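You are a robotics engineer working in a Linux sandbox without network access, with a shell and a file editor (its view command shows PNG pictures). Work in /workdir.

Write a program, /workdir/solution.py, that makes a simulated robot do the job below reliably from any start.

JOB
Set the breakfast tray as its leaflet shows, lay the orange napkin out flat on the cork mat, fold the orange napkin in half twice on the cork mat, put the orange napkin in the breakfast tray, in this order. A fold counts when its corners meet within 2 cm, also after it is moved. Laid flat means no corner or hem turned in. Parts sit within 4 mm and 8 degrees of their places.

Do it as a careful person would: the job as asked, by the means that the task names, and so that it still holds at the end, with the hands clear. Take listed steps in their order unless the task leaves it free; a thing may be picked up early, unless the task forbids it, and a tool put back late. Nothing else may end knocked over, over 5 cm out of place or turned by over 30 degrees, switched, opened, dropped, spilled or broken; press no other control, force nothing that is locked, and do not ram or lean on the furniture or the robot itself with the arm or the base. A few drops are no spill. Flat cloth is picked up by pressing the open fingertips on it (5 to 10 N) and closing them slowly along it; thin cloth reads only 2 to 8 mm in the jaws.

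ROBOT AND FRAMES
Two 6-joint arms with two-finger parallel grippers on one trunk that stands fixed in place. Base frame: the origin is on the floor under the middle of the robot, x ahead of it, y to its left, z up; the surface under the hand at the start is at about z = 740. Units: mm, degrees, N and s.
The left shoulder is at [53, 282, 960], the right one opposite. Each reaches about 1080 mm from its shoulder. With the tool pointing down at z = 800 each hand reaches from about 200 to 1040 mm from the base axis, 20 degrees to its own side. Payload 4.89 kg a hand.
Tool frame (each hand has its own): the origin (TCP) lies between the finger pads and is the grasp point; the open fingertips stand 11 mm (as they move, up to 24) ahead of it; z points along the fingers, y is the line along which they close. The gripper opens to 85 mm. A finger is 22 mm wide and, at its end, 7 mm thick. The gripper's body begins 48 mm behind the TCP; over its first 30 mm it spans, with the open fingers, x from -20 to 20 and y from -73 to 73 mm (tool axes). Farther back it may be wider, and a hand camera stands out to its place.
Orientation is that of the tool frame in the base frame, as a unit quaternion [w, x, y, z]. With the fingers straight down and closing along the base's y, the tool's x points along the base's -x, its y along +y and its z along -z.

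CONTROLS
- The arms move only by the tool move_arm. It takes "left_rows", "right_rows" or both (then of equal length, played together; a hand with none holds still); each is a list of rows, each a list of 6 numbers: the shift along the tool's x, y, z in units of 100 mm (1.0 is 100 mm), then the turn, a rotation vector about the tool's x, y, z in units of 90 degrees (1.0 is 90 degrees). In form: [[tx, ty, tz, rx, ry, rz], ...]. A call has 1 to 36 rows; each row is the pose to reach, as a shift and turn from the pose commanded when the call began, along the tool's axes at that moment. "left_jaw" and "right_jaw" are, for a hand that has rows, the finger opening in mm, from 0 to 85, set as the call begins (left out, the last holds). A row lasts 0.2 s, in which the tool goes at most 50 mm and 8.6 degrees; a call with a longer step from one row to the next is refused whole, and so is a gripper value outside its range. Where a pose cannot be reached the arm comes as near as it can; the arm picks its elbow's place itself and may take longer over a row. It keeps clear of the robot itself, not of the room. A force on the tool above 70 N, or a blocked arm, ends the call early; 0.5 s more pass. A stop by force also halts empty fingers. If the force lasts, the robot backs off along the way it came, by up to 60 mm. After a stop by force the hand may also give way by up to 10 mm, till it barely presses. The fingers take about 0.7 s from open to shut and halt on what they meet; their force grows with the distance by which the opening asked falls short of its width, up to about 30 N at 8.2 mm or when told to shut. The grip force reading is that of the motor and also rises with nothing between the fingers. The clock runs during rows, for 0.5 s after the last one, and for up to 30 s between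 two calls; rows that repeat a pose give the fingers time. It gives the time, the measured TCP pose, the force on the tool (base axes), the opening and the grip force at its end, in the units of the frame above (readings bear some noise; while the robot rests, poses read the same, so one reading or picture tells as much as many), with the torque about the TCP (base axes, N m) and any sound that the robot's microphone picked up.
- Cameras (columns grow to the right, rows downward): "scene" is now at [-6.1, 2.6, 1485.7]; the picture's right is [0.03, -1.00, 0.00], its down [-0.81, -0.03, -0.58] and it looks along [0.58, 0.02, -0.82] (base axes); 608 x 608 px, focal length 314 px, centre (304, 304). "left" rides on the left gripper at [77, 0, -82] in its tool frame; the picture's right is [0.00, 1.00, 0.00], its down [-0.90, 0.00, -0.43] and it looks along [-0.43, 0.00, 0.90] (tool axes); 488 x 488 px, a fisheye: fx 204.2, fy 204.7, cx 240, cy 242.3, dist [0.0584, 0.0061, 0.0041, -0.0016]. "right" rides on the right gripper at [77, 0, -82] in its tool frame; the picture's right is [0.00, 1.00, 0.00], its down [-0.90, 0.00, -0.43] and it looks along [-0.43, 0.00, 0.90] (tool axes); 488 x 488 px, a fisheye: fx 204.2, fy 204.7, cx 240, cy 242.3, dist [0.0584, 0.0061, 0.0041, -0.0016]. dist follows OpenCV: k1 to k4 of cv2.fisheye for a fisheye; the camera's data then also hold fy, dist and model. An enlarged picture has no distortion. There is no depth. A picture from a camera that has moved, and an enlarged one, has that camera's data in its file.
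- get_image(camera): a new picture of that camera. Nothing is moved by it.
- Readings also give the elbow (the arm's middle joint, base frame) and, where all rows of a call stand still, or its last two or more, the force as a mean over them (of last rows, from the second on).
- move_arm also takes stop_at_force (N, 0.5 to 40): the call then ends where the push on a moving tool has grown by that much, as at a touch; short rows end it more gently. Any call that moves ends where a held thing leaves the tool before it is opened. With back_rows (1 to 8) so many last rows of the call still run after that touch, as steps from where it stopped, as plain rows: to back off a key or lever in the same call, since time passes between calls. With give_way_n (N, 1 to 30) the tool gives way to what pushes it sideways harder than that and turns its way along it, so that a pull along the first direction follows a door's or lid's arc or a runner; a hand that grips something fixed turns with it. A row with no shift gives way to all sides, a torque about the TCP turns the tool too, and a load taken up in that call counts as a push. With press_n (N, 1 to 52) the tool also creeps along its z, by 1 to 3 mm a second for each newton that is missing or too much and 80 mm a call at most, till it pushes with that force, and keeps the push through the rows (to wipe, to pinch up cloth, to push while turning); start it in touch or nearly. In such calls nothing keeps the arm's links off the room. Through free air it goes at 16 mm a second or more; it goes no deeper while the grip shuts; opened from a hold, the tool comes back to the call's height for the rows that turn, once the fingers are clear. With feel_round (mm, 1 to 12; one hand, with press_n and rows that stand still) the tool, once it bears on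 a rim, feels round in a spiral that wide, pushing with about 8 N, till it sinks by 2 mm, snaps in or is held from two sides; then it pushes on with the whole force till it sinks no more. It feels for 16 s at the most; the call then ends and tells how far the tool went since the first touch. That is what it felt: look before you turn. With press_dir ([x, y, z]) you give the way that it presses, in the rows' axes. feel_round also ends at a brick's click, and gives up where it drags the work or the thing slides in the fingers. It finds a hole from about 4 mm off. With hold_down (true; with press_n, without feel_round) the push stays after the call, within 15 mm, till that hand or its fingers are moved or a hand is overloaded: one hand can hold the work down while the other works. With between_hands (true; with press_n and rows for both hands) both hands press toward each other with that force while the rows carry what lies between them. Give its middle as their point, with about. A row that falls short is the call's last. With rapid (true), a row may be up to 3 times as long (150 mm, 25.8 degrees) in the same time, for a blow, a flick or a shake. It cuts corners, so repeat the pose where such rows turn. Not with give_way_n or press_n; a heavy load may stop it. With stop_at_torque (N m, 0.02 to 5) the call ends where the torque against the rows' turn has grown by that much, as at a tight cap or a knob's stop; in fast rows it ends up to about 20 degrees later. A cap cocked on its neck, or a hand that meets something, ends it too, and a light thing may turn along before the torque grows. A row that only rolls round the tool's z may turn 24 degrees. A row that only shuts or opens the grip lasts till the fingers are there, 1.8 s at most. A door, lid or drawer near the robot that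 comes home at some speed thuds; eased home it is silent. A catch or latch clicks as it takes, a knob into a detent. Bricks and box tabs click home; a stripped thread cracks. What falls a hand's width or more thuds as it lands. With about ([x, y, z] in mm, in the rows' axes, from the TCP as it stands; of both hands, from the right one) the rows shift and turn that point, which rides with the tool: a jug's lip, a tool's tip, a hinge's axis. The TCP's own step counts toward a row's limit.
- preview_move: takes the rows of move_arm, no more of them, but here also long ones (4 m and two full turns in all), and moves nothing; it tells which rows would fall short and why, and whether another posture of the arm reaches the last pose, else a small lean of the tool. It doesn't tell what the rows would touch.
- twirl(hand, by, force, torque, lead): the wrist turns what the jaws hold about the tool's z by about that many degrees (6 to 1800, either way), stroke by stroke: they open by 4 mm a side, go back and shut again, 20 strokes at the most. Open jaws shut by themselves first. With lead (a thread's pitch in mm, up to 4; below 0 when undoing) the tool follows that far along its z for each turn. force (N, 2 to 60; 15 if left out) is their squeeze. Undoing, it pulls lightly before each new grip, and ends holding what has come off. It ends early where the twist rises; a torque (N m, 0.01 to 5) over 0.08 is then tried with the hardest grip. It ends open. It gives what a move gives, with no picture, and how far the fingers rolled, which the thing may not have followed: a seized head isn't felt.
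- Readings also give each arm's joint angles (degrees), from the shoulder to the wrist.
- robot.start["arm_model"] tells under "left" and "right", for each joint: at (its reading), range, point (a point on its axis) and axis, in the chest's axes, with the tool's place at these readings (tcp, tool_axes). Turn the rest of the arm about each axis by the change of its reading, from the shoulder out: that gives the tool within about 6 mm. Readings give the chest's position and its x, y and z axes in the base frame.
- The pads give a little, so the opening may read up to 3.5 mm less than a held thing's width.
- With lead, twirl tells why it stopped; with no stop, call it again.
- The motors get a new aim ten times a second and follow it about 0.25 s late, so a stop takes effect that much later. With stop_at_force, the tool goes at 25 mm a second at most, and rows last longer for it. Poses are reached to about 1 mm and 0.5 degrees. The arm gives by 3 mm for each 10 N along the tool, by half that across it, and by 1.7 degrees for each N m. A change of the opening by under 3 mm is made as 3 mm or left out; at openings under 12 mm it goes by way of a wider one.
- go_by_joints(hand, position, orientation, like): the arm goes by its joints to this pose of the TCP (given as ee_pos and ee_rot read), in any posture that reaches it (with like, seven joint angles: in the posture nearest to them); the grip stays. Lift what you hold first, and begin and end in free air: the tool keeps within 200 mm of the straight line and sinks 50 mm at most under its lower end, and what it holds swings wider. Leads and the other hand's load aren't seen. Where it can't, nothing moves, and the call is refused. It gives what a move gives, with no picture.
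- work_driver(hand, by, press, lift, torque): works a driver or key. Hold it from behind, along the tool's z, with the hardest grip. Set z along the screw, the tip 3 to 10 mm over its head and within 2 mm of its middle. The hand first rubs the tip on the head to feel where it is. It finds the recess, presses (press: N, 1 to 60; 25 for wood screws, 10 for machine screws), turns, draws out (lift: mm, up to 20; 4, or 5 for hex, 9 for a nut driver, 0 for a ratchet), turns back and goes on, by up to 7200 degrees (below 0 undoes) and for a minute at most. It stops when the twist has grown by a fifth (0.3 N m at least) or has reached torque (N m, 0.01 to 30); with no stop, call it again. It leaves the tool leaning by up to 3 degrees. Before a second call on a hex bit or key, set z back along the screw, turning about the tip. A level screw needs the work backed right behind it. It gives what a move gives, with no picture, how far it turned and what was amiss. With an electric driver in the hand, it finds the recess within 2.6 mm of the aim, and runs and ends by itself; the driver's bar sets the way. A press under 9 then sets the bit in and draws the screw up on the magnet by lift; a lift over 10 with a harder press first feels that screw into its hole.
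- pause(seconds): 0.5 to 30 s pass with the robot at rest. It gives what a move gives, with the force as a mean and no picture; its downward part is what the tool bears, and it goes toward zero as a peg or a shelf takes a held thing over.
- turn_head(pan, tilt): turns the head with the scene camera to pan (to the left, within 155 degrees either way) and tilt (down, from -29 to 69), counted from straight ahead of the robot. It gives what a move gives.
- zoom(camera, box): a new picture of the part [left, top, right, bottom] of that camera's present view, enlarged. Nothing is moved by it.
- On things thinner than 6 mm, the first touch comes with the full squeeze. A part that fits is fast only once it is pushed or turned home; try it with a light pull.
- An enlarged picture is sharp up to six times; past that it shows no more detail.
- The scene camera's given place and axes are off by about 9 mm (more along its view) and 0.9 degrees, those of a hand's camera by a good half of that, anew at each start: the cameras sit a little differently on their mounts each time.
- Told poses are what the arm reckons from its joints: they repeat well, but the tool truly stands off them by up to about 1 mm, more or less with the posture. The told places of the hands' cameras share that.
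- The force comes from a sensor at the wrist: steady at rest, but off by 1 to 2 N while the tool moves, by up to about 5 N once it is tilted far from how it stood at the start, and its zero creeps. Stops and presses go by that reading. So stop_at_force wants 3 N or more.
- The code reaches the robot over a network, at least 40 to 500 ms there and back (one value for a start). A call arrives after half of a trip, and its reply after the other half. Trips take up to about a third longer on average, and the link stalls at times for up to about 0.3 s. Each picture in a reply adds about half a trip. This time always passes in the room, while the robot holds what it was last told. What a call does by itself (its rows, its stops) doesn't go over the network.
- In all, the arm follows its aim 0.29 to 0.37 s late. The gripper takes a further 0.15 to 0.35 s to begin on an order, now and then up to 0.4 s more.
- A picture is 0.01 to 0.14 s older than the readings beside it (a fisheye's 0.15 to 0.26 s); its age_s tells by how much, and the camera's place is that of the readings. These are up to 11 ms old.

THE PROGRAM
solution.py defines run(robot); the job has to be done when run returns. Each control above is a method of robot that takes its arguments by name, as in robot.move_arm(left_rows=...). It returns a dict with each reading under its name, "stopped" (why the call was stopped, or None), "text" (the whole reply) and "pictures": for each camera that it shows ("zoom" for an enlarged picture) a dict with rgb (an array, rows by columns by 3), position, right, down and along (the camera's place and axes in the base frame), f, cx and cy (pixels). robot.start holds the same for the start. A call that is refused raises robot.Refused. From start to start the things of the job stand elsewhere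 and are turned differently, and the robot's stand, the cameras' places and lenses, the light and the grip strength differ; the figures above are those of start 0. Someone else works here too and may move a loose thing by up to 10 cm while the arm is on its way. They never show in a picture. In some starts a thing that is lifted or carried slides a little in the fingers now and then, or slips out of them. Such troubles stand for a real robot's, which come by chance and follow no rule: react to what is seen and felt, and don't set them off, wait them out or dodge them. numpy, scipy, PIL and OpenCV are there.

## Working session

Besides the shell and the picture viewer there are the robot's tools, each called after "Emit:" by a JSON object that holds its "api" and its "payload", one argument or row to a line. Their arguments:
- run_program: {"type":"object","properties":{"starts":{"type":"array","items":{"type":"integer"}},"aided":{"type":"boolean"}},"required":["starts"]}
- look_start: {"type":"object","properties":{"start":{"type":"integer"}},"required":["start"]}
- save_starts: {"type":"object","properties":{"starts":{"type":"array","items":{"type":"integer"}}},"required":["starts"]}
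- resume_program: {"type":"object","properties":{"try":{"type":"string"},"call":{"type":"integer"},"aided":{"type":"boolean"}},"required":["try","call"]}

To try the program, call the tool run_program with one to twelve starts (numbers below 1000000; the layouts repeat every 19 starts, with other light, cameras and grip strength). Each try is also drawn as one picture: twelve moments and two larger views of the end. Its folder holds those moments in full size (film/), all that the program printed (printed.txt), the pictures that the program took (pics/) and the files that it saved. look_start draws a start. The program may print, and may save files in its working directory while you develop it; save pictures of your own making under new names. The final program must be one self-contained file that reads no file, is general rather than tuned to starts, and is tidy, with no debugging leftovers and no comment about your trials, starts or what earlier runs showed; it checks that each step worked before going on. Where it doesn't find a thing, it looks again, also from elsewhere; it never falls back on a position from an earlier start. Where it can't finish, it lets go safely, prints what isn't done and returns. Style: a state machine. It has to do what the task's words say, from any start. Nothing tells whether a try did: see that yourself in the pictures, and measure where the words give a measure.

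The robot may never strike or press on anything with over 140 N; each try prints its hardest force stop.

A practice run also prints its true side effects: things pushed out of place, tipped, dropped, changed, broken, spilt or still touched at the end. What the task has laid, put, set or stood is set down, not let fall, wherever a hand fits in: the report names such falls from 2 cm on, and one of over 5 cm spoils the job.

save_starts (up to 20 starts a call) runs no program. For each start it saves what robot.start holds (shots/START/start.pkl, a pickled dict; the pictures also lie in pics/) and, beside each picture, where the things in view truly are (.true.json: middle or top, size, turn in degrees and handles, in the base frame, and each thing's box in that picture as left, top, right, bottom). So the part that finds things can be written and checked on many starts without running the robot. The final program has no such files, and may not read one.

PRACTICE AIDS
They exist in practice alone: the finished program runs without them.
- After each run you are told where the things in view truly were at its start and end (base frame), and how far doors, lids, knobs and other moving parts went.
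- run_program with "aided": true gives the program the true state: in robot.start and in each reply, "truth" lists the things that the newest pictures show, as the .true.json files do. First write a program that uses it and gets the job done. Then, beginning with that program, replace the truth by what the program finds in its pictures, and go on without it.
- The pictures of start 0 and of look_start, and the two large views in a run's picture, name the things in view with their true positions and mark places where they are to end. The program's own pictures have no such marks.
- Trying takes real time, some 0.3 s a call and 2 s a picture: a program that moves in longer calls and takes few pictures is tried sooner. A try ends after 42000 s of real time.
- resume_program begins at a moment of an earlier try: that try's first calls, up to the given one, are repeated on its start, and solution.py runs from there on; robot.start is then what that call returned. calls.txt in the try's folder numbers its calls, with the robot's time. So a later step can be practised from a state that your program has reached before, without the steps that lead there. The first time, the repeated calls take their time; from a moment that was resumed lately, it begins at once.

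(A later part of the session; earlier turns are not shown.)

View /workdir/pics/m.png

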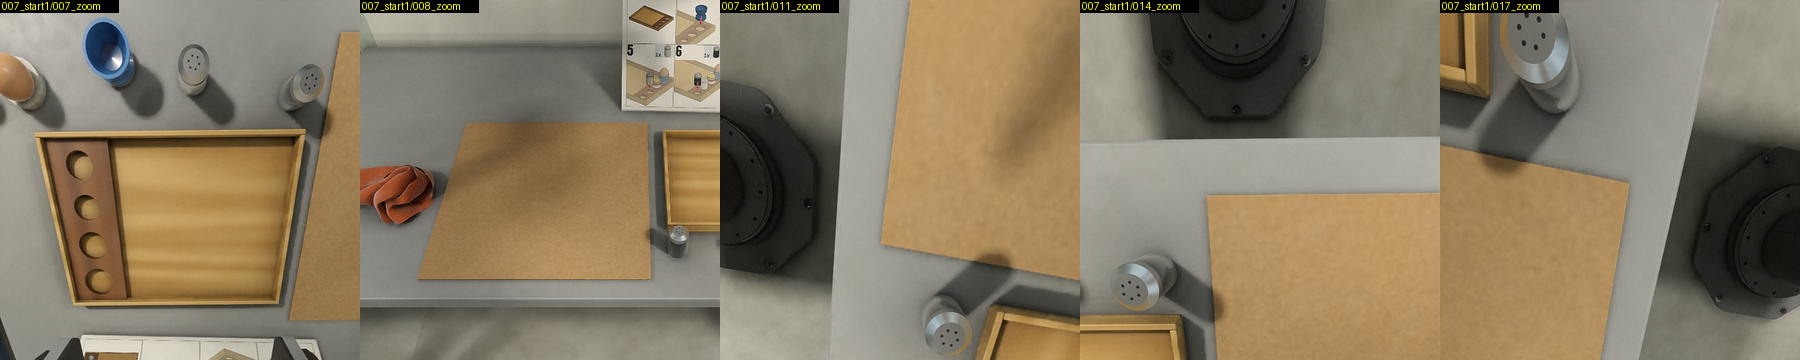

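```bash
cd /workdir; ls -la . dev; wc -l dev/*.py
```

```text
.:
total 84
drwxr-xr-x  8 agent agent  4096 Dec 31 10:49 .
drwxr-xr-x 22 root  root   4096 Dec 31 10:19 ..
drwxr-xr-x  2 agent agent  4096 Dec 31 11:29 __pycache__
drwxr-xr-x  2 agent agent  4096 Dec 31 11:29 dev
-rwxr-xr-x  1 agent agent    99 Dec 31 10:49 mk
-rw-r--r--  1 agent agent   645 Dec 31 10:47 mont.py
drwxr-xr-x  2 agent agent  4096 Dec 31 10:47 pics
drwxr-xr-x 27 agent agent  4096 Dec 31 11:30 runs
drwxr-xr-x 22 agent agent  4096 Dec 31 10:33 shots
-rw-r--r--  1 agent agent 39478 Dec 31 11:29 solution.py
drwxr-xr-x  3 agent agent  4096 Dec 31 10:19 start0

dev:
total 104
drwxr-xr-x 2 agent agent  4096 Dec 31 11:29 .
drwxr-xr-x 8 agent agent  4096 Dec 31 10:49 ..
-rw-r--r-- 1 agent agent  2556 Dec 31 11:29 dbg.py
-rw-r--r-- 1 agent agent  1236 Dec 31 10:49 e1.py
-rw-r--r-- 1 agent agent   745 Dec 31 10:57 e2.py
-rw-r--r-- 1 agent agent  1473 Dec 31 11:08 e3.py
-rw-r--r-- 1 agent agent  1381 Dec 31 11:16 e4.py
-rw-r--r-- 1 agent agent   382 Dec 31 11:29 e5.py
-rw-r--r-- 1 agent agent  5950 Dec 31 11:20 p1_base.py
-rw-r--r-- 1 agent agent  6239 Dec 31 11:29 p2_see.py
-rw-r--r-- 1 agent agent  6533 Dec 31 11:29 p3_parts.py
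-rw-r--r-- 1 agent agent  7264 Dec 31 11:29 p5_body.py
-rw-r--r-- 1 agent agent 10554 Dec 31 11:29 p6_tray.py
-rw-r--r-- 1 agent agent   849 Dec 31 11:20 t1.py
-rw-r--r-- 1 agent agent   760 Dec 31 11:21 t2.py
-rw-r--r-- 1 agent agent  1306 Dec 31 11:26 t3.py
-rw-r--r-- 1 agent agent  1038 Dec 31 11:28 t4.py
-rw-r--r-- 1 agent agent   779 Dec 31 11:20 tl.py
-rw-r--r-- 1 agent agent  7462 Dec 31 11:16 xlib.py
   44 dev/dbg.py
   23 dev/e1.py
   16 dev/e2.py
   26 dev/e3.py
   22 dev/e4.py
    7 dev/e5.py
  173 dev/p1_base.py
  131 dev/p2_see.py
  152 dev/p3_parts.py
  164 dev/p5_body.py
  225 dev/p6_tray.py
   11 dev/t1.py
   14 dev/t2.py
   19 dev/t3.py
   15 dev/t4.py
   10 dev/tl.py
  130 dev/xlib.py
 1182 total
```

```bash
cd /workdir; cat dev/p1_base.py dev/p2_see.py
```

```text
"""Sets the breakfast tray, then spreads, folds and serves the napkin.

Lengths are in mm, angles in degrees, and places in the robot's base frame.
"""
import itertools
from collections import Counter, namedtuple

import cv2
import numpy as np
from scipy.optimize import least_squares
from scipy.spatial.transform import Rotation

UP = np.array([0.0, 0.0, 1.0])
SIDE = {"left": 1, "right": -1}

TABLE_Z = 740.0
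MAT_SIZE = (380.0, 380.0, 3.0)
TRAY_SIZE = (240.0, 330.0, 24.0)
MAT_Z = TABLE_Z + MAT_SIZE[2]
TRAY_FLOOR_Z = TABLE_Z + 6.0

Pose = namedtuple("Pose", "p R")


# ---------------------------------------------------------------- geometry

def vec(*values):
    return np.array(values, float)


def norm(v):
    return np.linalg.norm(v, axis=-1)


def unit(v):
    return v / np.maximum(norm(v), 1e-9)[..., None]


def at_height(p, z):
    return vec(p[0], p[1], z)


def level(v):
    return at_height(v, 0.0)


def heading(angle):
    a = np.radians(angle)
    return np.stack([np.cos(a), np.sin(a), np.zeros_like(a)], -1)


def bearing(v):
    return np.degrees(np.arctan2(v[..., 1], v[..., 0]))


def wrap(angle, period=360.0):
    return (angle + period / 2) % period - period / 2


def spin(axis, angle):
    return Rotation.from_rotvec(unit(axis) * np.radians(angle)).as_matrix()


def tool_down(yaw):
    """Fingers straight down, closing across the heading `yaw`, with the camera behind."""
    return spin(UP, yaw) @ np.diag([-1.0, 1.0, -1.0])


def circle(centre, radius, count=24):
    return centre + radius * heading(np.arange(count) * 360.0 / count)


class Slab:
    """A box that lies on the table; `ahead` and `left` are its own axes."""

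    def __init__(self, size, x, y, yaw):
        self.size, self.place, self.yaw = size, vec(x, y, yaw), yaw
        self.centre = vec(x, y, TABLE_Z)
        self.ahead, self.left = heading(yaw), heading(yaw + 90.0)

    def point(self, ahead, left, z=TABLE_Z):
        return at_height(self.centre + ahead * self.ahead + left * self.left, z)

    def local(self, points):
        return (points - self.centre) @ np.column_stack([self.ahead, self.left])

    def outside_by(self, points):
        return (np.abs(self.local(points)) - vec(*self.size[:2]) / 2).max(-1)

    def vertices(self):
        a, b, h = self.size
        return np.array([self.point(i * a / 2, j * b / 2, TABLE_Z + k * h)
                         for i in (-1, 1) for j in (-1, 1) for k in (0, 1)])


# ----------------------------------------------------------------- cameras

class View:
    """A picture with its camera; `error` (shift, turn) corrects the camera's told place."""

    def __init__(self, picture, error=(0.0,) * 6):
        self.picture, self.rgb = picture, picture["rgb"]
        told = np.column_stack([picture["right"], picture["down"], picture["along"]])
        self.position = picture["position"] + told @ error[:3]
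        self.axes = told @ Rotation.from_rotvec(np.radians(error[3:])).as_matrix()
        self.focal = vec(picture["f"], picture.get("fy", picture["f"]))
        self.middle = vec(picture["cx"], picture["cy"])
        self.dist = picture.get("dist")

    def _bent(self, angle):
        return angle * np.polyval(np.r_[self.dist[::-1], 1.0], angle ** 2)

    def project(self, points):
        q = (points - self.position) @ self.axes
        if self.dist is None:
            return self.middle + self.focal * q[..., :2] / np.maximum(q[..., 2:], 1.0)
        angle = np.arctan2(norm(q[..., :2]), q[..., 2])
        return self.middle + self.focal * unit(q[..., :2]) * self._bent(angle)[..., None]

    def slopes(self, pixels):
        q = (pixels - self.middle) / self.focal
        if self.dist is None:
            return q
        angles = np.linspace(0.0, 1.5, 300)
        return unit(q) * np.tan(np.interp(norm(q), self._bent(angles), angles))[..., None]

    def on_plane(self, pixels, z):
        rays = self.slopes(pixels) @ self.axes[:, :2].T + self.axes[:, 2]
        return self.position + rays * ((z - self.position[2]) / rays[..., 2:])

    def pixels_per_mm(self, point):
        return self.focal[0] / ((point - self.position) @ self.axes[:, 2])

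    def shows(self, points, margin=2):
        pixels = self.project(points)
        return np.all((pixels >= margin) & (pixels < len(self.rgb) - margin), -1)

    def sample(self, image, points):
        return sample(image, self.project(points))

    def zoom_box(self, points):
        """The square of this view whose enlargement frames the points most tightly."""
        size = len(self.rgb)
        wanted = self.slopes(np.clip(self.project(points), 1, size - 1))
        centres = np.arange(8, size, 6)
        x, y, half = (g.ravel() for g in np.meshgrid(centres, centres, np.arange(20, size // 2, 5)))
        fits = (np.minimum(x, y) >= half) & (np.maximum(x, y) + half <= size)
        boxes = np.column_stack([x - half, y - half, x + half, y + half])[fits]
        corners = self.slopes(boxes[:, [[0, 1], [2, 1], [0, 3], [2, 3]]])
        low, high = corners.min(1), corners.max(1)
        centre, span = (low + high) / 2, (high - low).max(1) / 2
        needed = np.maximum(wanted.max(0) - centre, centre - wanted.min(0)).max(1)
        return boxes[np.argmin(span + 20 * np.maximum(needed - span, 0))].tolist()


def sample(image, pixels):
    grid = np.float32(pixels if pixels.ndim == 3 else pixels[None])
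    values = cv2.remap(image, grid[..., 0], grid[..., 1], cv2.INTER_LINEAR)
    return values if pixels.ndim == 3 else values[0]


class Plan:
    """A square grid on a level plane, to look at a picture from straight above."""

    def __init__(self, centre, half, step=1.0):
        self.origin, self.step = centre - vec(half, half, 0), step
        cells = np.arange(int(2 * half / step) + 1)
        self.points = self.point(np.stack(np.meshgrid(cells, cells), -1))

    def point(self, cells):
        return self.origin + self.step * (np.asarray(cells, float) @ np.eye(2, 3))


# ----------------------------------------------------- colours and outlines

class Colours:
    """A picture's colours, with the cast of its grey surfaces taken out."""

    def __init__(self, rgb):
        image = cv2.GaussianBlur(np.float32(rgb), (0, 0), 0.8)
        high, low = image.max(-1), image.min(-1)
        grey = image[(high - low < 0.22 * high) & (high > 60) & (high < 245)]
        if len(grey) > 2000:
            image /= np.median(grey / grey.mean(1, keepdims=True), axis=0)
        self.hue, self.saturation, self.value = cv2.split(cv2.cvtColor(image, cv2.COLOR_RGB2HSV))
        self.image, self.light, self.warmth = image, image.mean(-1), image[..., 0] - image[..., 2]

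    def mask(self, low_hue, high_hue, saturation):
        in_range = (self.hue - low_hue) % 360 < high_hue - low_hue
        return np.uint8(in_range & (self.saturation > saturation) & (self.value > 25))


def disc(radius):
    return cv2.getStructuringElement(cv2.MORPH_ELLIPSE, (2 * int(radius) + 1,) * 2)


def outlines(mask):
    found, _ = cv2.findContours(mask, cv2.RETR_EXTERNAL, cv2.CHAIN_APPROX_NONE)
    return sorted(found, key=cv2.contourArea, reverse=True)


def match_edges(view, image, vertices, reach, spacing=3.0):
    """Finds where `image` falls off near the outline of a convex body, its shaded foot left out.

    Gives the outline points as weights on the vertices, their outward normals,
    the matching pixels, and the share of the outline that was matched.
    """
    pixels = view.project(vertices)
    hull = cv2.convexHull(np.float32(pixels), returnPoints=False).ravel()
    weights, normals = [], []
    for a, b in zip(hull, np.roll(hull, -1)):
        side = pixels[b] - pixels[a]
        count = int(np.clip(norm(side) / spacing, 1, 120))
        part = np.zeros((count, len(vertices)))
        part[:, b] = (np.arange(count) + 0.5) / count
        part[:, a] = 1 - part[:, b]
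        normal = unit(vec(side[1], -side[0]))
        weights.append(part)
        normals.append(np.tile(normal * np.sign(normal @ (pixels[a] - pixels.mean(0))), (count, 1)))
    weights, normals = np.vstack(weights), np.vstack(normals)
    start = view.project(weights @ vertices)
    steps = np.arange(-reach - 1, reach + 1.1, 0.5)
    fall = -np.gradient(sample(image, start[:, None] + steps[:, None] * normals[:, None]), axis=1)
    best = np.argmax(fall[:, 1:-1], axis=1) + 1
    before, peak, after = (fall[np.arange(len(best)), best + k] for k in (-1, 0, 1))
    offset = steps[best] + 0.25 * (after - before) / np.maximum(2 * peak - before - after, 1e-6)
    heights = weights @ vertices[:, 2]
    clear = (heights > vertices[:, 2].max() - 4) | (heights > TABLE_Z + 20)
    good = clear & (peak > 1.5) & (peak >= np.maximum(before, after)) & view.shows(weights @ vertices, reach + 3)
    return weights[good], normals[good], (start + offset[:, None] * normals)[good], good.sum() / max(clear.sum(), 1)


def fit_outlines(model, start, spread, reaches):
    """Fits parameters so that the bodies of model(x) = [(view, image, vertices)] meet their edges.

    `spread` is how far each parameter is expected to stray from `start`.
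    Gives the parameters and, for each body, the share of its outline that was seen.
    """
    x = start
    for reach in reaches:
        matches = [match_edges(*body, reach) for body in model(x)]

        def residuals(y):
            gaps = [np.sum((view.project(weights @ vertices) - pixels) * normals, 1)
                    for (view, _, vertices), (weights, normals, pixels, _) in zip(model(y), matches)]
            gaps = np.concatenate(gaps)
            soft = max(0.5, reach / 5)
            return np.r_[gaps / (1 + (gaps / soft) ** 2) ** 0.4, 2.0 * (y - start) / spread]

        x = least_squares(residuals, x, x_scale=spread, max_nfev=12).x
    return x, [match_edges(*body, 1.5)[3] for body in model(x)]


# ------------------------------------------------------------ mat and tray

def find_slab(view, size, around, facing):
    """The wood- or cork-coloured rectangle of this size that the view shows, or None."""
    plan = Plan(at_height(around, TABLE_Z + size[2] / 2), 800, 3.0)
    mask = view.sample(Colours(view.rgb).mask(20, 50, 0.3), plan.points)
    mask = cv2.morphologyEx(cv2.morphologyEx(mask, cv2.MORPH_CLOSE, disc(1)), cv2.MORPH_OPEN, disc(11))
    best, least = None, 0.2
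    for outline in outlines(mask):
        cell, sides, angle = cv2.minAreaRect(outline)
        if cv2.contourArea(outline) < 0.7 * sides[0] * sides[1]:
            continue
        yaw = facing + wrap(angle - facing, 90.0)
        if abs(wrap(yaw - angle, 180.0)) > 45:
            sides = sides[::-1]
        misfit = np.abs(np.log(vec(*sides) * plan.step / size[:2])).max()
        if misfit < least:
            best, least = Slab(size, *plan.point(cell)[:2], yaw), misfit
    return best


def refine_slab(view, slab, reaches=(20, 8, 3)):
    """The slab fitted to its edges in the view, and the share of them that was seen."""
    warmth = Colours(view.rgb).warmth
    place, seen = fit_outlines(lambda x: [(view, warmth, Slab(slab.size, *x).vertices())],
                               slab.place, vec(30, 30, 8), reaches)
    return Slab(slab.size, *place), seen[0]


def calibrate(pictures, mat, tray):
    """Fits the cameras' mounting errors and both slabs to pictures [(camera, picture)].

    Gives the errors by camera, the mat, the tray, and how much of the worse seen outline was matched.
    """
    cameras = sorted({camera for camera, _ in pictures})
    warmths = [Colours(picture["rgb"]).warmth for _, picture in pictures]

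    def unpack(x):
        return dict(zip(cameras, x[6:].reshape(-1, 6))), Slab(MAT_SIZE, *x[:3]), Slab(TRAY_SIZE, *x[3:6])

    def model(x):
        errors, *slabs = unpack(x)
        views = [View(picture, errors[camera]) for camera, picture in pictures]
        return [(view, warmth, slab.vertices()) for view, warmth in zip(views, warmths) for slab in slabs]

    start = np.r_[mat.place, tray.place, np.zeros(6 * len(cameras))]
    spread = np.r_[(30, 30, 5) * 2, (5, 5, 7, 0.6, 0.6, 0.6) * len(cameras)]
    x, seen = fit_outlines(model, start, spread, (16, 10, 5, 3, 2))
    return (*unpack(x), min(max(seen[0::2]), max(seen[1::2])))
```

```bash
cd /workdir; cat dev/p3_parts.py dev/p5_body.py
```

```text
# ------------------------------------------------------------------- parts

# tips: the fingertips' height over the part's foot; hole: its place along the rack;
# seat: the height of its foot over the tray's floor. The order is the leaflet's.
Part = namedtuple("Part", "name kind tips hole seat")
PARTS = (
    Part("egg cup", "cup", 26.0, 80.5, 0.0),
    Part("boiled egg", "egg", 22.0, 80.5, 22.0),
    Part("jam jar", "jar", 22.0, 22.5, 0.0),
    Part("salt pot", "pot", 25.0, -31.5, 0.0),
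    Part("pepper pot", "pot", 25.0, -84.0, 0.0),
)
RACK_LINE = -119.0
RACK_DEPTH = 10.0

# mark: the height of the round feature by which a thing is found; hues: that feature's colour.
Shape = namedtuple("Shape", "radius height mark hues")
SHAPES = {
    "cup": Shape(24.0, 46.0, 46.0, (195, 235, 0.35)),
    "egg": Shape(20.4, 54.0, 27.0, (19, 31.5, 0.25)),
    "jar": Shape(19.5, 45.0, 45.0, (43, 58, 0.3)),
    "pot": Shape(16.0, 56.0, 56.0, None),
}
CAP_HOLES_RADIUS = 5.6

Thing = namedtuple("Thing", "kind foot")


def seat_of(part, tray):
    return tray.point(part.hole, RACK_LINE, TRAY_FLOOR_Z + part.seat)


def feature_vertices(kind, foot):
    """The egg's shell, or the top rim of any other thing."""
    shape = SHAPES[kind]
    if kind == "egg":
        a = np.linspace(0.0, np.pi, 21)
        profile = zip(shape.radius * np.sin(a) * (1 + 0.04 * np.cos(a)), shape.mark * (1 - np.cos(a)))
    else:
        profile = [(shape.radius, shape.height), (shape.radius, shape.height - (7 if kind == "jar" else 1))]
    return np.vstack([circle(foot + z * UP, radius, 36) for radius, z in profile])


def band_kernel(inner, outer, step):
    cells = np.arange(-int(outer / step), int(outer / step) + 1) * step
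    radius = np.hypot(*np.meshgrid(cells, cells))
    band = np.float32((radius >= inner) & (radius <= outer))
    return band / band.sum()


def band_mean(image, inner, outer, step):
    return cv2.filter2D(np.float32(image), -1, band_kernel(inner, outer, step))


def peaks(score, plan, least, count):
    """The best few places of a score map, at least 25 mm apart."""
    score = score.copy()
    for _ in range(count):
        _, best, _, cell = cv2.minMaxLoc(score)
        if best < least:
            return
        yield plan.point(cell)
        cv2.circle(score, cell, int(25 / plan.step), 0, -1)


def feature_image(colours, kind):
    if kind == "jar":
        return colours.image[..., 1] - colours.image[..., 2]
    return -colours.warmth if kind == "cup" else colours.warmth


def find_coloured(view, colours, kind, around, half):
    """The foot of the cup, egg or jar that stands on the level of `around`, or None."""
    shape = SHAPES[kind]
    plan = Plan(around + shape.mark * UP, half, 2.0)
    mask = view.sample(colours.mask(*shape.hues), plan.points)
    score = (band_mean(mask, 0, 0.9 * shape.radius, plan.step)
             - band_mean(mask, 1.25 * shape.radius, 1.7 * shape.radius, plan.step))
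    image = feature_image(colours, kind)
    for place in peaks(score, plan, 0.55, 3):
        scale = view.pixels_per_mm(place)
        xy, seen = fit_outlines(lambda x: [(view, image, feature_vertices(kind, at_height(x, around[2])))],
                                place[:2], vec(10, 10), (5 * scale, 2 * scale, 2))
        if seen[0] > 0.6:
            return at_height(xy, around[2])
    return None


def find_pots(view, colours, around, half):
    """The feet of the pots on the level of `around`, known by the six holes in their caps."""
    shade = -np.log(colours.light + 10)
    plan = Plan(around + SHAPES["pot"].mark * UP, half, 0.7)
    x, y = np.meshgrid(*[np.arange(-12, 13) * plan.step] * 2)
    pattern = np.exp(-(np.hypot(x, y) - CAP_HOLES_RADIUS) ** 2 / 1.5 + 6j * np.arctan2(y, x))
    pattern /= np.abs(pattern).sum()
    top = view.sample(shade, plan.points)
    score = np.hypot(cv2.filter2D(top, -1, pattern.real), cv2.filter2D(top, -1, pattern.imag))
    rim = circle(np.zeros(3), CAP_HOLES_RADIUS, 72)
    feet = []
    for place in peaks(score, plan, 0.02, 30):
        centres = Plan(place, 1.0, 0.1).points.reshape(-1, 3)
        rings = view.sample(shade, centres[:, None] + rim).reshape(-1, 6, 12)
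        holes = rings - np.roll(rings, 6, axis=2)
        centre, phase = np.unravel_index(np.argmax(holes.mean(1)), (len(centres), 12))
        depths = holes[centre, :, phase]
        if depths.min() > max(0.06, 0.45 * depths.mean()):
            feet.append(at_height(centres[centre], around[2]))
    return feet[:2]


def find_things(view, around, half, kinds=tuple(SHAPES)):
    """The things that stand upright on the level of `around`, within `half` of it."""
    colours = Colours(view.rgb)
    things = []
    for kind in kinds:
        feet = (find_pots(view, colours, around, half) if kind == "pot"
                else [find_coloured(view, colours, kind, around, half)])
        things += [Thing(kind, foot) for foot in feet if foot is not None]
    return things


def nearest(things, kind, place, within):
    """The foot of the thing of this kind that is nearest to `place`, or None."""
    feet = [thing.foot for thing in things if thing.kind == kind and norm(level(thing.foot - place)) < within]
    return min(feet, key=lambda foot: norm(foot - place), default=None)


def triangulate(sightings):
    """The point nearest to the rays [(view, a point on the ray)]."""
    rays = [unit(point - view.position) for view, point in sightings]
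    across = [np.eye(3) - np.outer(ray, ray) for ray in rays]
    return np.linalg.solve(sum(across), sum(a @ point for a, (_, point) in zip(across, sightings)))


def paleness(view, foot):
    """How light the side of a pot looks beside the table around it."""
    light = Colours(view.rgb).light
    facing = bearing(view.position - foot)
    wall = [foot + SHAPES["pot"].radius * heading(facing + turn) + z * UP
            for turn in range(-30, 31, 10) for z in range(8, 33, 4)]
    table = np.percentile(view.sample(light, circle(foot, 45)), 65)
    return float(np.median(view.sample(light, np.array(wall))) / table)


def finger_room(foot, yaw, opening, others, tray):
    """The least gap between the open fingers around `foot` and the other things."""
    marks = np.array([foot + a * heading(yaw) + side * (opening / 2 + b) * heading(yaw + 90.0)
                      for a in (-11, 0, 11) for b in (0, 13) for side in (-1, 1)])
    gaps = [norm((marks - other.foot)[:, :2]).min() - SHAPES[other.kind].radius for other in others]
    return min(gaps + [np.abs(tray.outside_by(marks) + 4).min() + 2])


# ------------------------------------------------------------------- robot

ROW_SECONDS = 0.2
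ROW_TURN = 8.0
CALL_ROWS = 36
TRAVEL_SPEED = 230.0
JOINT_RANGE = vec((-165, 165), (-90, 107), (12, 162), (-60, 268), (25, 155), (-170, 170))


def shoulder(hand):
    return vec(60.0, 420.0 * SIDE[hand], 960.0)


def tip_length(opening):
    """How far the fingertips stand ahead of the TCP."""
    return np.sqrt(57.15 ** 2 - (opening / 2 - 5.8) ** 2) - 32.8


def joint_angles(hand, pose):
    """The arm's angles for a pose with the elbow up, or None beyond its reach."""
    upper, fore, offset, knuckle, tool = 425.0, 392.0, 134.0, 100.0, 242.0
    x, z = pose.R[:, 0], pose.R[:, 2]
    wrist = pose.p - tool * z - shoulder(hand)
    if norm(wrist[:2]) < offset + 5:
        return None
    swing = bearing(wrist) + SIDE[hand] * np.degrees(np.arcsin(offset / norm(wrist[:2])))
    out, hinge = heading(swing), heading(swing + 90.0)
    link = unit(np.cross(z, hinge))
    joint = wrist - knuckle * link
    bend = ((joint @ out) ** 2 + joint[2] ** 2 - upper ** 2 - fore ** 2) / (2 * upper * fore)
    if abs(bend) > 1:
        return None
    elbow = np.arccos(bend)
    lift = np.arctan2(joint @ out, joint[2]) - np.arctan2(fore * np.sin(elbow), upper + fore * bend)
    pitch = lift + elbow + np.arctan2(link[2], link @ out)
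    roll = SIDE[hand] * np.arctan2(np.cross(link, x) @ z, -link @ x)
    return np.r_[-SIDE[hand] * swing, np.degrees([lift, elbow, pitch, np.arccos(z @ hinge), roll])]


def reaches(hand, pose):
    angles = joint_angles(hand, pose)
    return angles is not None and bool(np.all((angles > JOINT_RANGE[:, 0]) & (angles < JOINT_RANGE[:, 1])))


def within_reach(hand, pose):
    """The pose, shifted toward a comfortable distance from the shoulder as far as needed."""
    easy = at_height(shoulder(hand) + 550 * unit(level(pose.p - shoulder(hand))), pose.p[2])
    shifted = (Pose(pose.p + share * (easy - pose.p), pose.R) for share in np.linspace(0, 1, 60))
    return next((option for option in shifted if reaches(hand, option)), pose)


def between(a, b, share):
    turn = Rotation.from_matrix(a.R.T @ b.R).as_rotvec()
    return Pose(a.p + share * (b.p - a.p), a.R @ Rotation.from_rotvec(share * turn).as_matrix())


def turn_between(a, b):
    return np.degrees(Rotation.from_matrix(a.R.T @ b.R).magnitude())


def yaw_of(pose):
    return bearing(pose.R[:, 1]) - 90.0


class Body:
    """The robot's arms and cameras, in base-frame poses."""

    def __init__(self, robot):
        self.robot, self.readings = robot, robot.start
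        self.errors = {camera: np.zeros(6) for camera in ("scene", *SIDE)}
        self.full_views = {}

    def pose(self, hand):
        w, x, y, z = self.readings[hand + "_ee_rot"]
        return Pose(vec(*self.readings[hand + "_ee_pos"]), Rotation.from_quat([x, y, z, w]).as_matrix())

    def opening(self, hand):
        return self.readings[hand + "_opening"]

    def shifted(self, hand, shift):
        pose = self.pose(hand)
        return Pose(pose.p + shift, pose.R)

    def raised(self, hand, z):
        return within_reach(hand, self.shifted(hand, max(z - self.pose(hand).p[2], 0) * UP))

    def _call(self, rows, jaws, **options):
        for hand in rows:
            options[hand + "_rows"] = np.asarray(rows[hand]).tolist()
            if jaws is not None:
                options[hand + "_jaw"] = float(jaws)
        self.readings = self.robot.move_arm(**options)
        return self.readings["stopped"] is None

    def stay(self, hands, rows=1, jaws=None, **options):
        return self._call({hand: np.zeros((rows, 6)) for hand in hands}, jaws, **options)

    def move(self, paths, speed=TRAVEL_SPEED, jaws=None, settle=0, **options):
        """Takes hands through {hand: [poses]} in step with each other; tells whether they arrived."""
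        steps = [{hand: self.pose(hand) for hand in paths}]
        for k in range(max(map(len, paths.values()))):
            legs = {hand: (steps[-1][hand], path[min(k, len(path) - 1)]) for hand, path in paths.items()}
            count = max(max(norm(b.p - a.p) / (speed * ROW_SECONDS), turn_between(a, b) / ROW_TURN)
                        for a, b in legs.values())
            steps += [{hand: between(*leg, share) for hand, leg in legs.items()}
                      for share in np.linspace(0, 1, int(count) + 2)[1:]]
        steps = steps[1:] + steps[-1:] * settle
        while steps:
            rows = {hand: self._rows(hand, [step[hand] for step in steps[:CALL_ROWS]]) for hand in paths}
            count = min(map(len, rows.values()))
            if not self._call({hand: rows[hand][:count] for hand in paths}, jaws, **options):
                return False
            if any(norm(self.pose(hand).p - aim.p) > 12 for hand, aim in steps[count - 1].items()):
                return False
            steps, jaws = steps[count - 1:] if count < len(steps) else [], None
        return True

    def _rows(self, hand, poses):
        """The poses as rows, up to where their turn nears half a revolution."""
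        now = self.pose(hand)
        rows = (np.r_[(pose.p - now.p) @ now.R / 100, Rotation.from_matrix(now.R.T @ pose.R).as_rotvec() * 2 / np.pi]
                for pose in poses)
        return list(itertools.takewhile(lambda row: norm(row[3:]) < 1.9, rows))

    def route(self, hand, goal, height):
        """A way to `goal` that stays above `height` and turns the wrist through its middle."""
        start = self.raised(hand, height)
        over = within_reach(hand, Pose(at_height(goal.p, max(height, goal.p[2])), goal.R))
        middle = (start.p + over.p) / 2
        outward = bearing(middle - shoulder(hand)) + 12 * SIDE[hand]
        yaws = [wrap(yaw_of(pose) - outward) for pose in (start, over)]
        halfway = (Pose(middle, tool_down(outward + np.mean(yaws))) if abs(yaws[0] - yaws[1]) > 150
                   else between(start, over, 0.5))
        return [start, within_reach(hand, halfway), over, goal]

    def travel(self, goals, height, **options):
        return self.move({hand: self.route(hand, goal, height) for hand, goal in goals.items()}, **options)

    def turn_head(self, pan, tilt):
        self.readings = self.robot.turn_head(pan=float(pan), tilt=float(tilt))
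        self.full_views.pop("scene", None)

    def look(self, camera):
        picture = self.robot.get_image(camera=camera)["pictures"][camera]
        self.full_views[camera] = picture, self.pose(camera) if camera in SIDE else None
        return View(picture, self.errors[camera])

    def zoom(self, camera, points):
        """An enlarged view that frames the points."""
        if camera not in self.full_views:
            self.look(camera)
        picture, then = self.full_views[camera]
        if then is not None:
            now = self.pose(camera)
            points = then.p + (points - now.p) @ now.R @ then.R.T
        box = View(picture, self.errors[camera]).zoom_box(points)
        return View(self.robot.zoom(camera=camera, box=box)["pictures"]["zoom"], self.errors[camera])


def camera_over(hand, point, yaw):
    """The pose, at the point's height, that puts the hand's camera straight above the point."""
    return within_reach(hand, Pose(point + 77.0 * heading(yaw), tool_down(yaw)))
```

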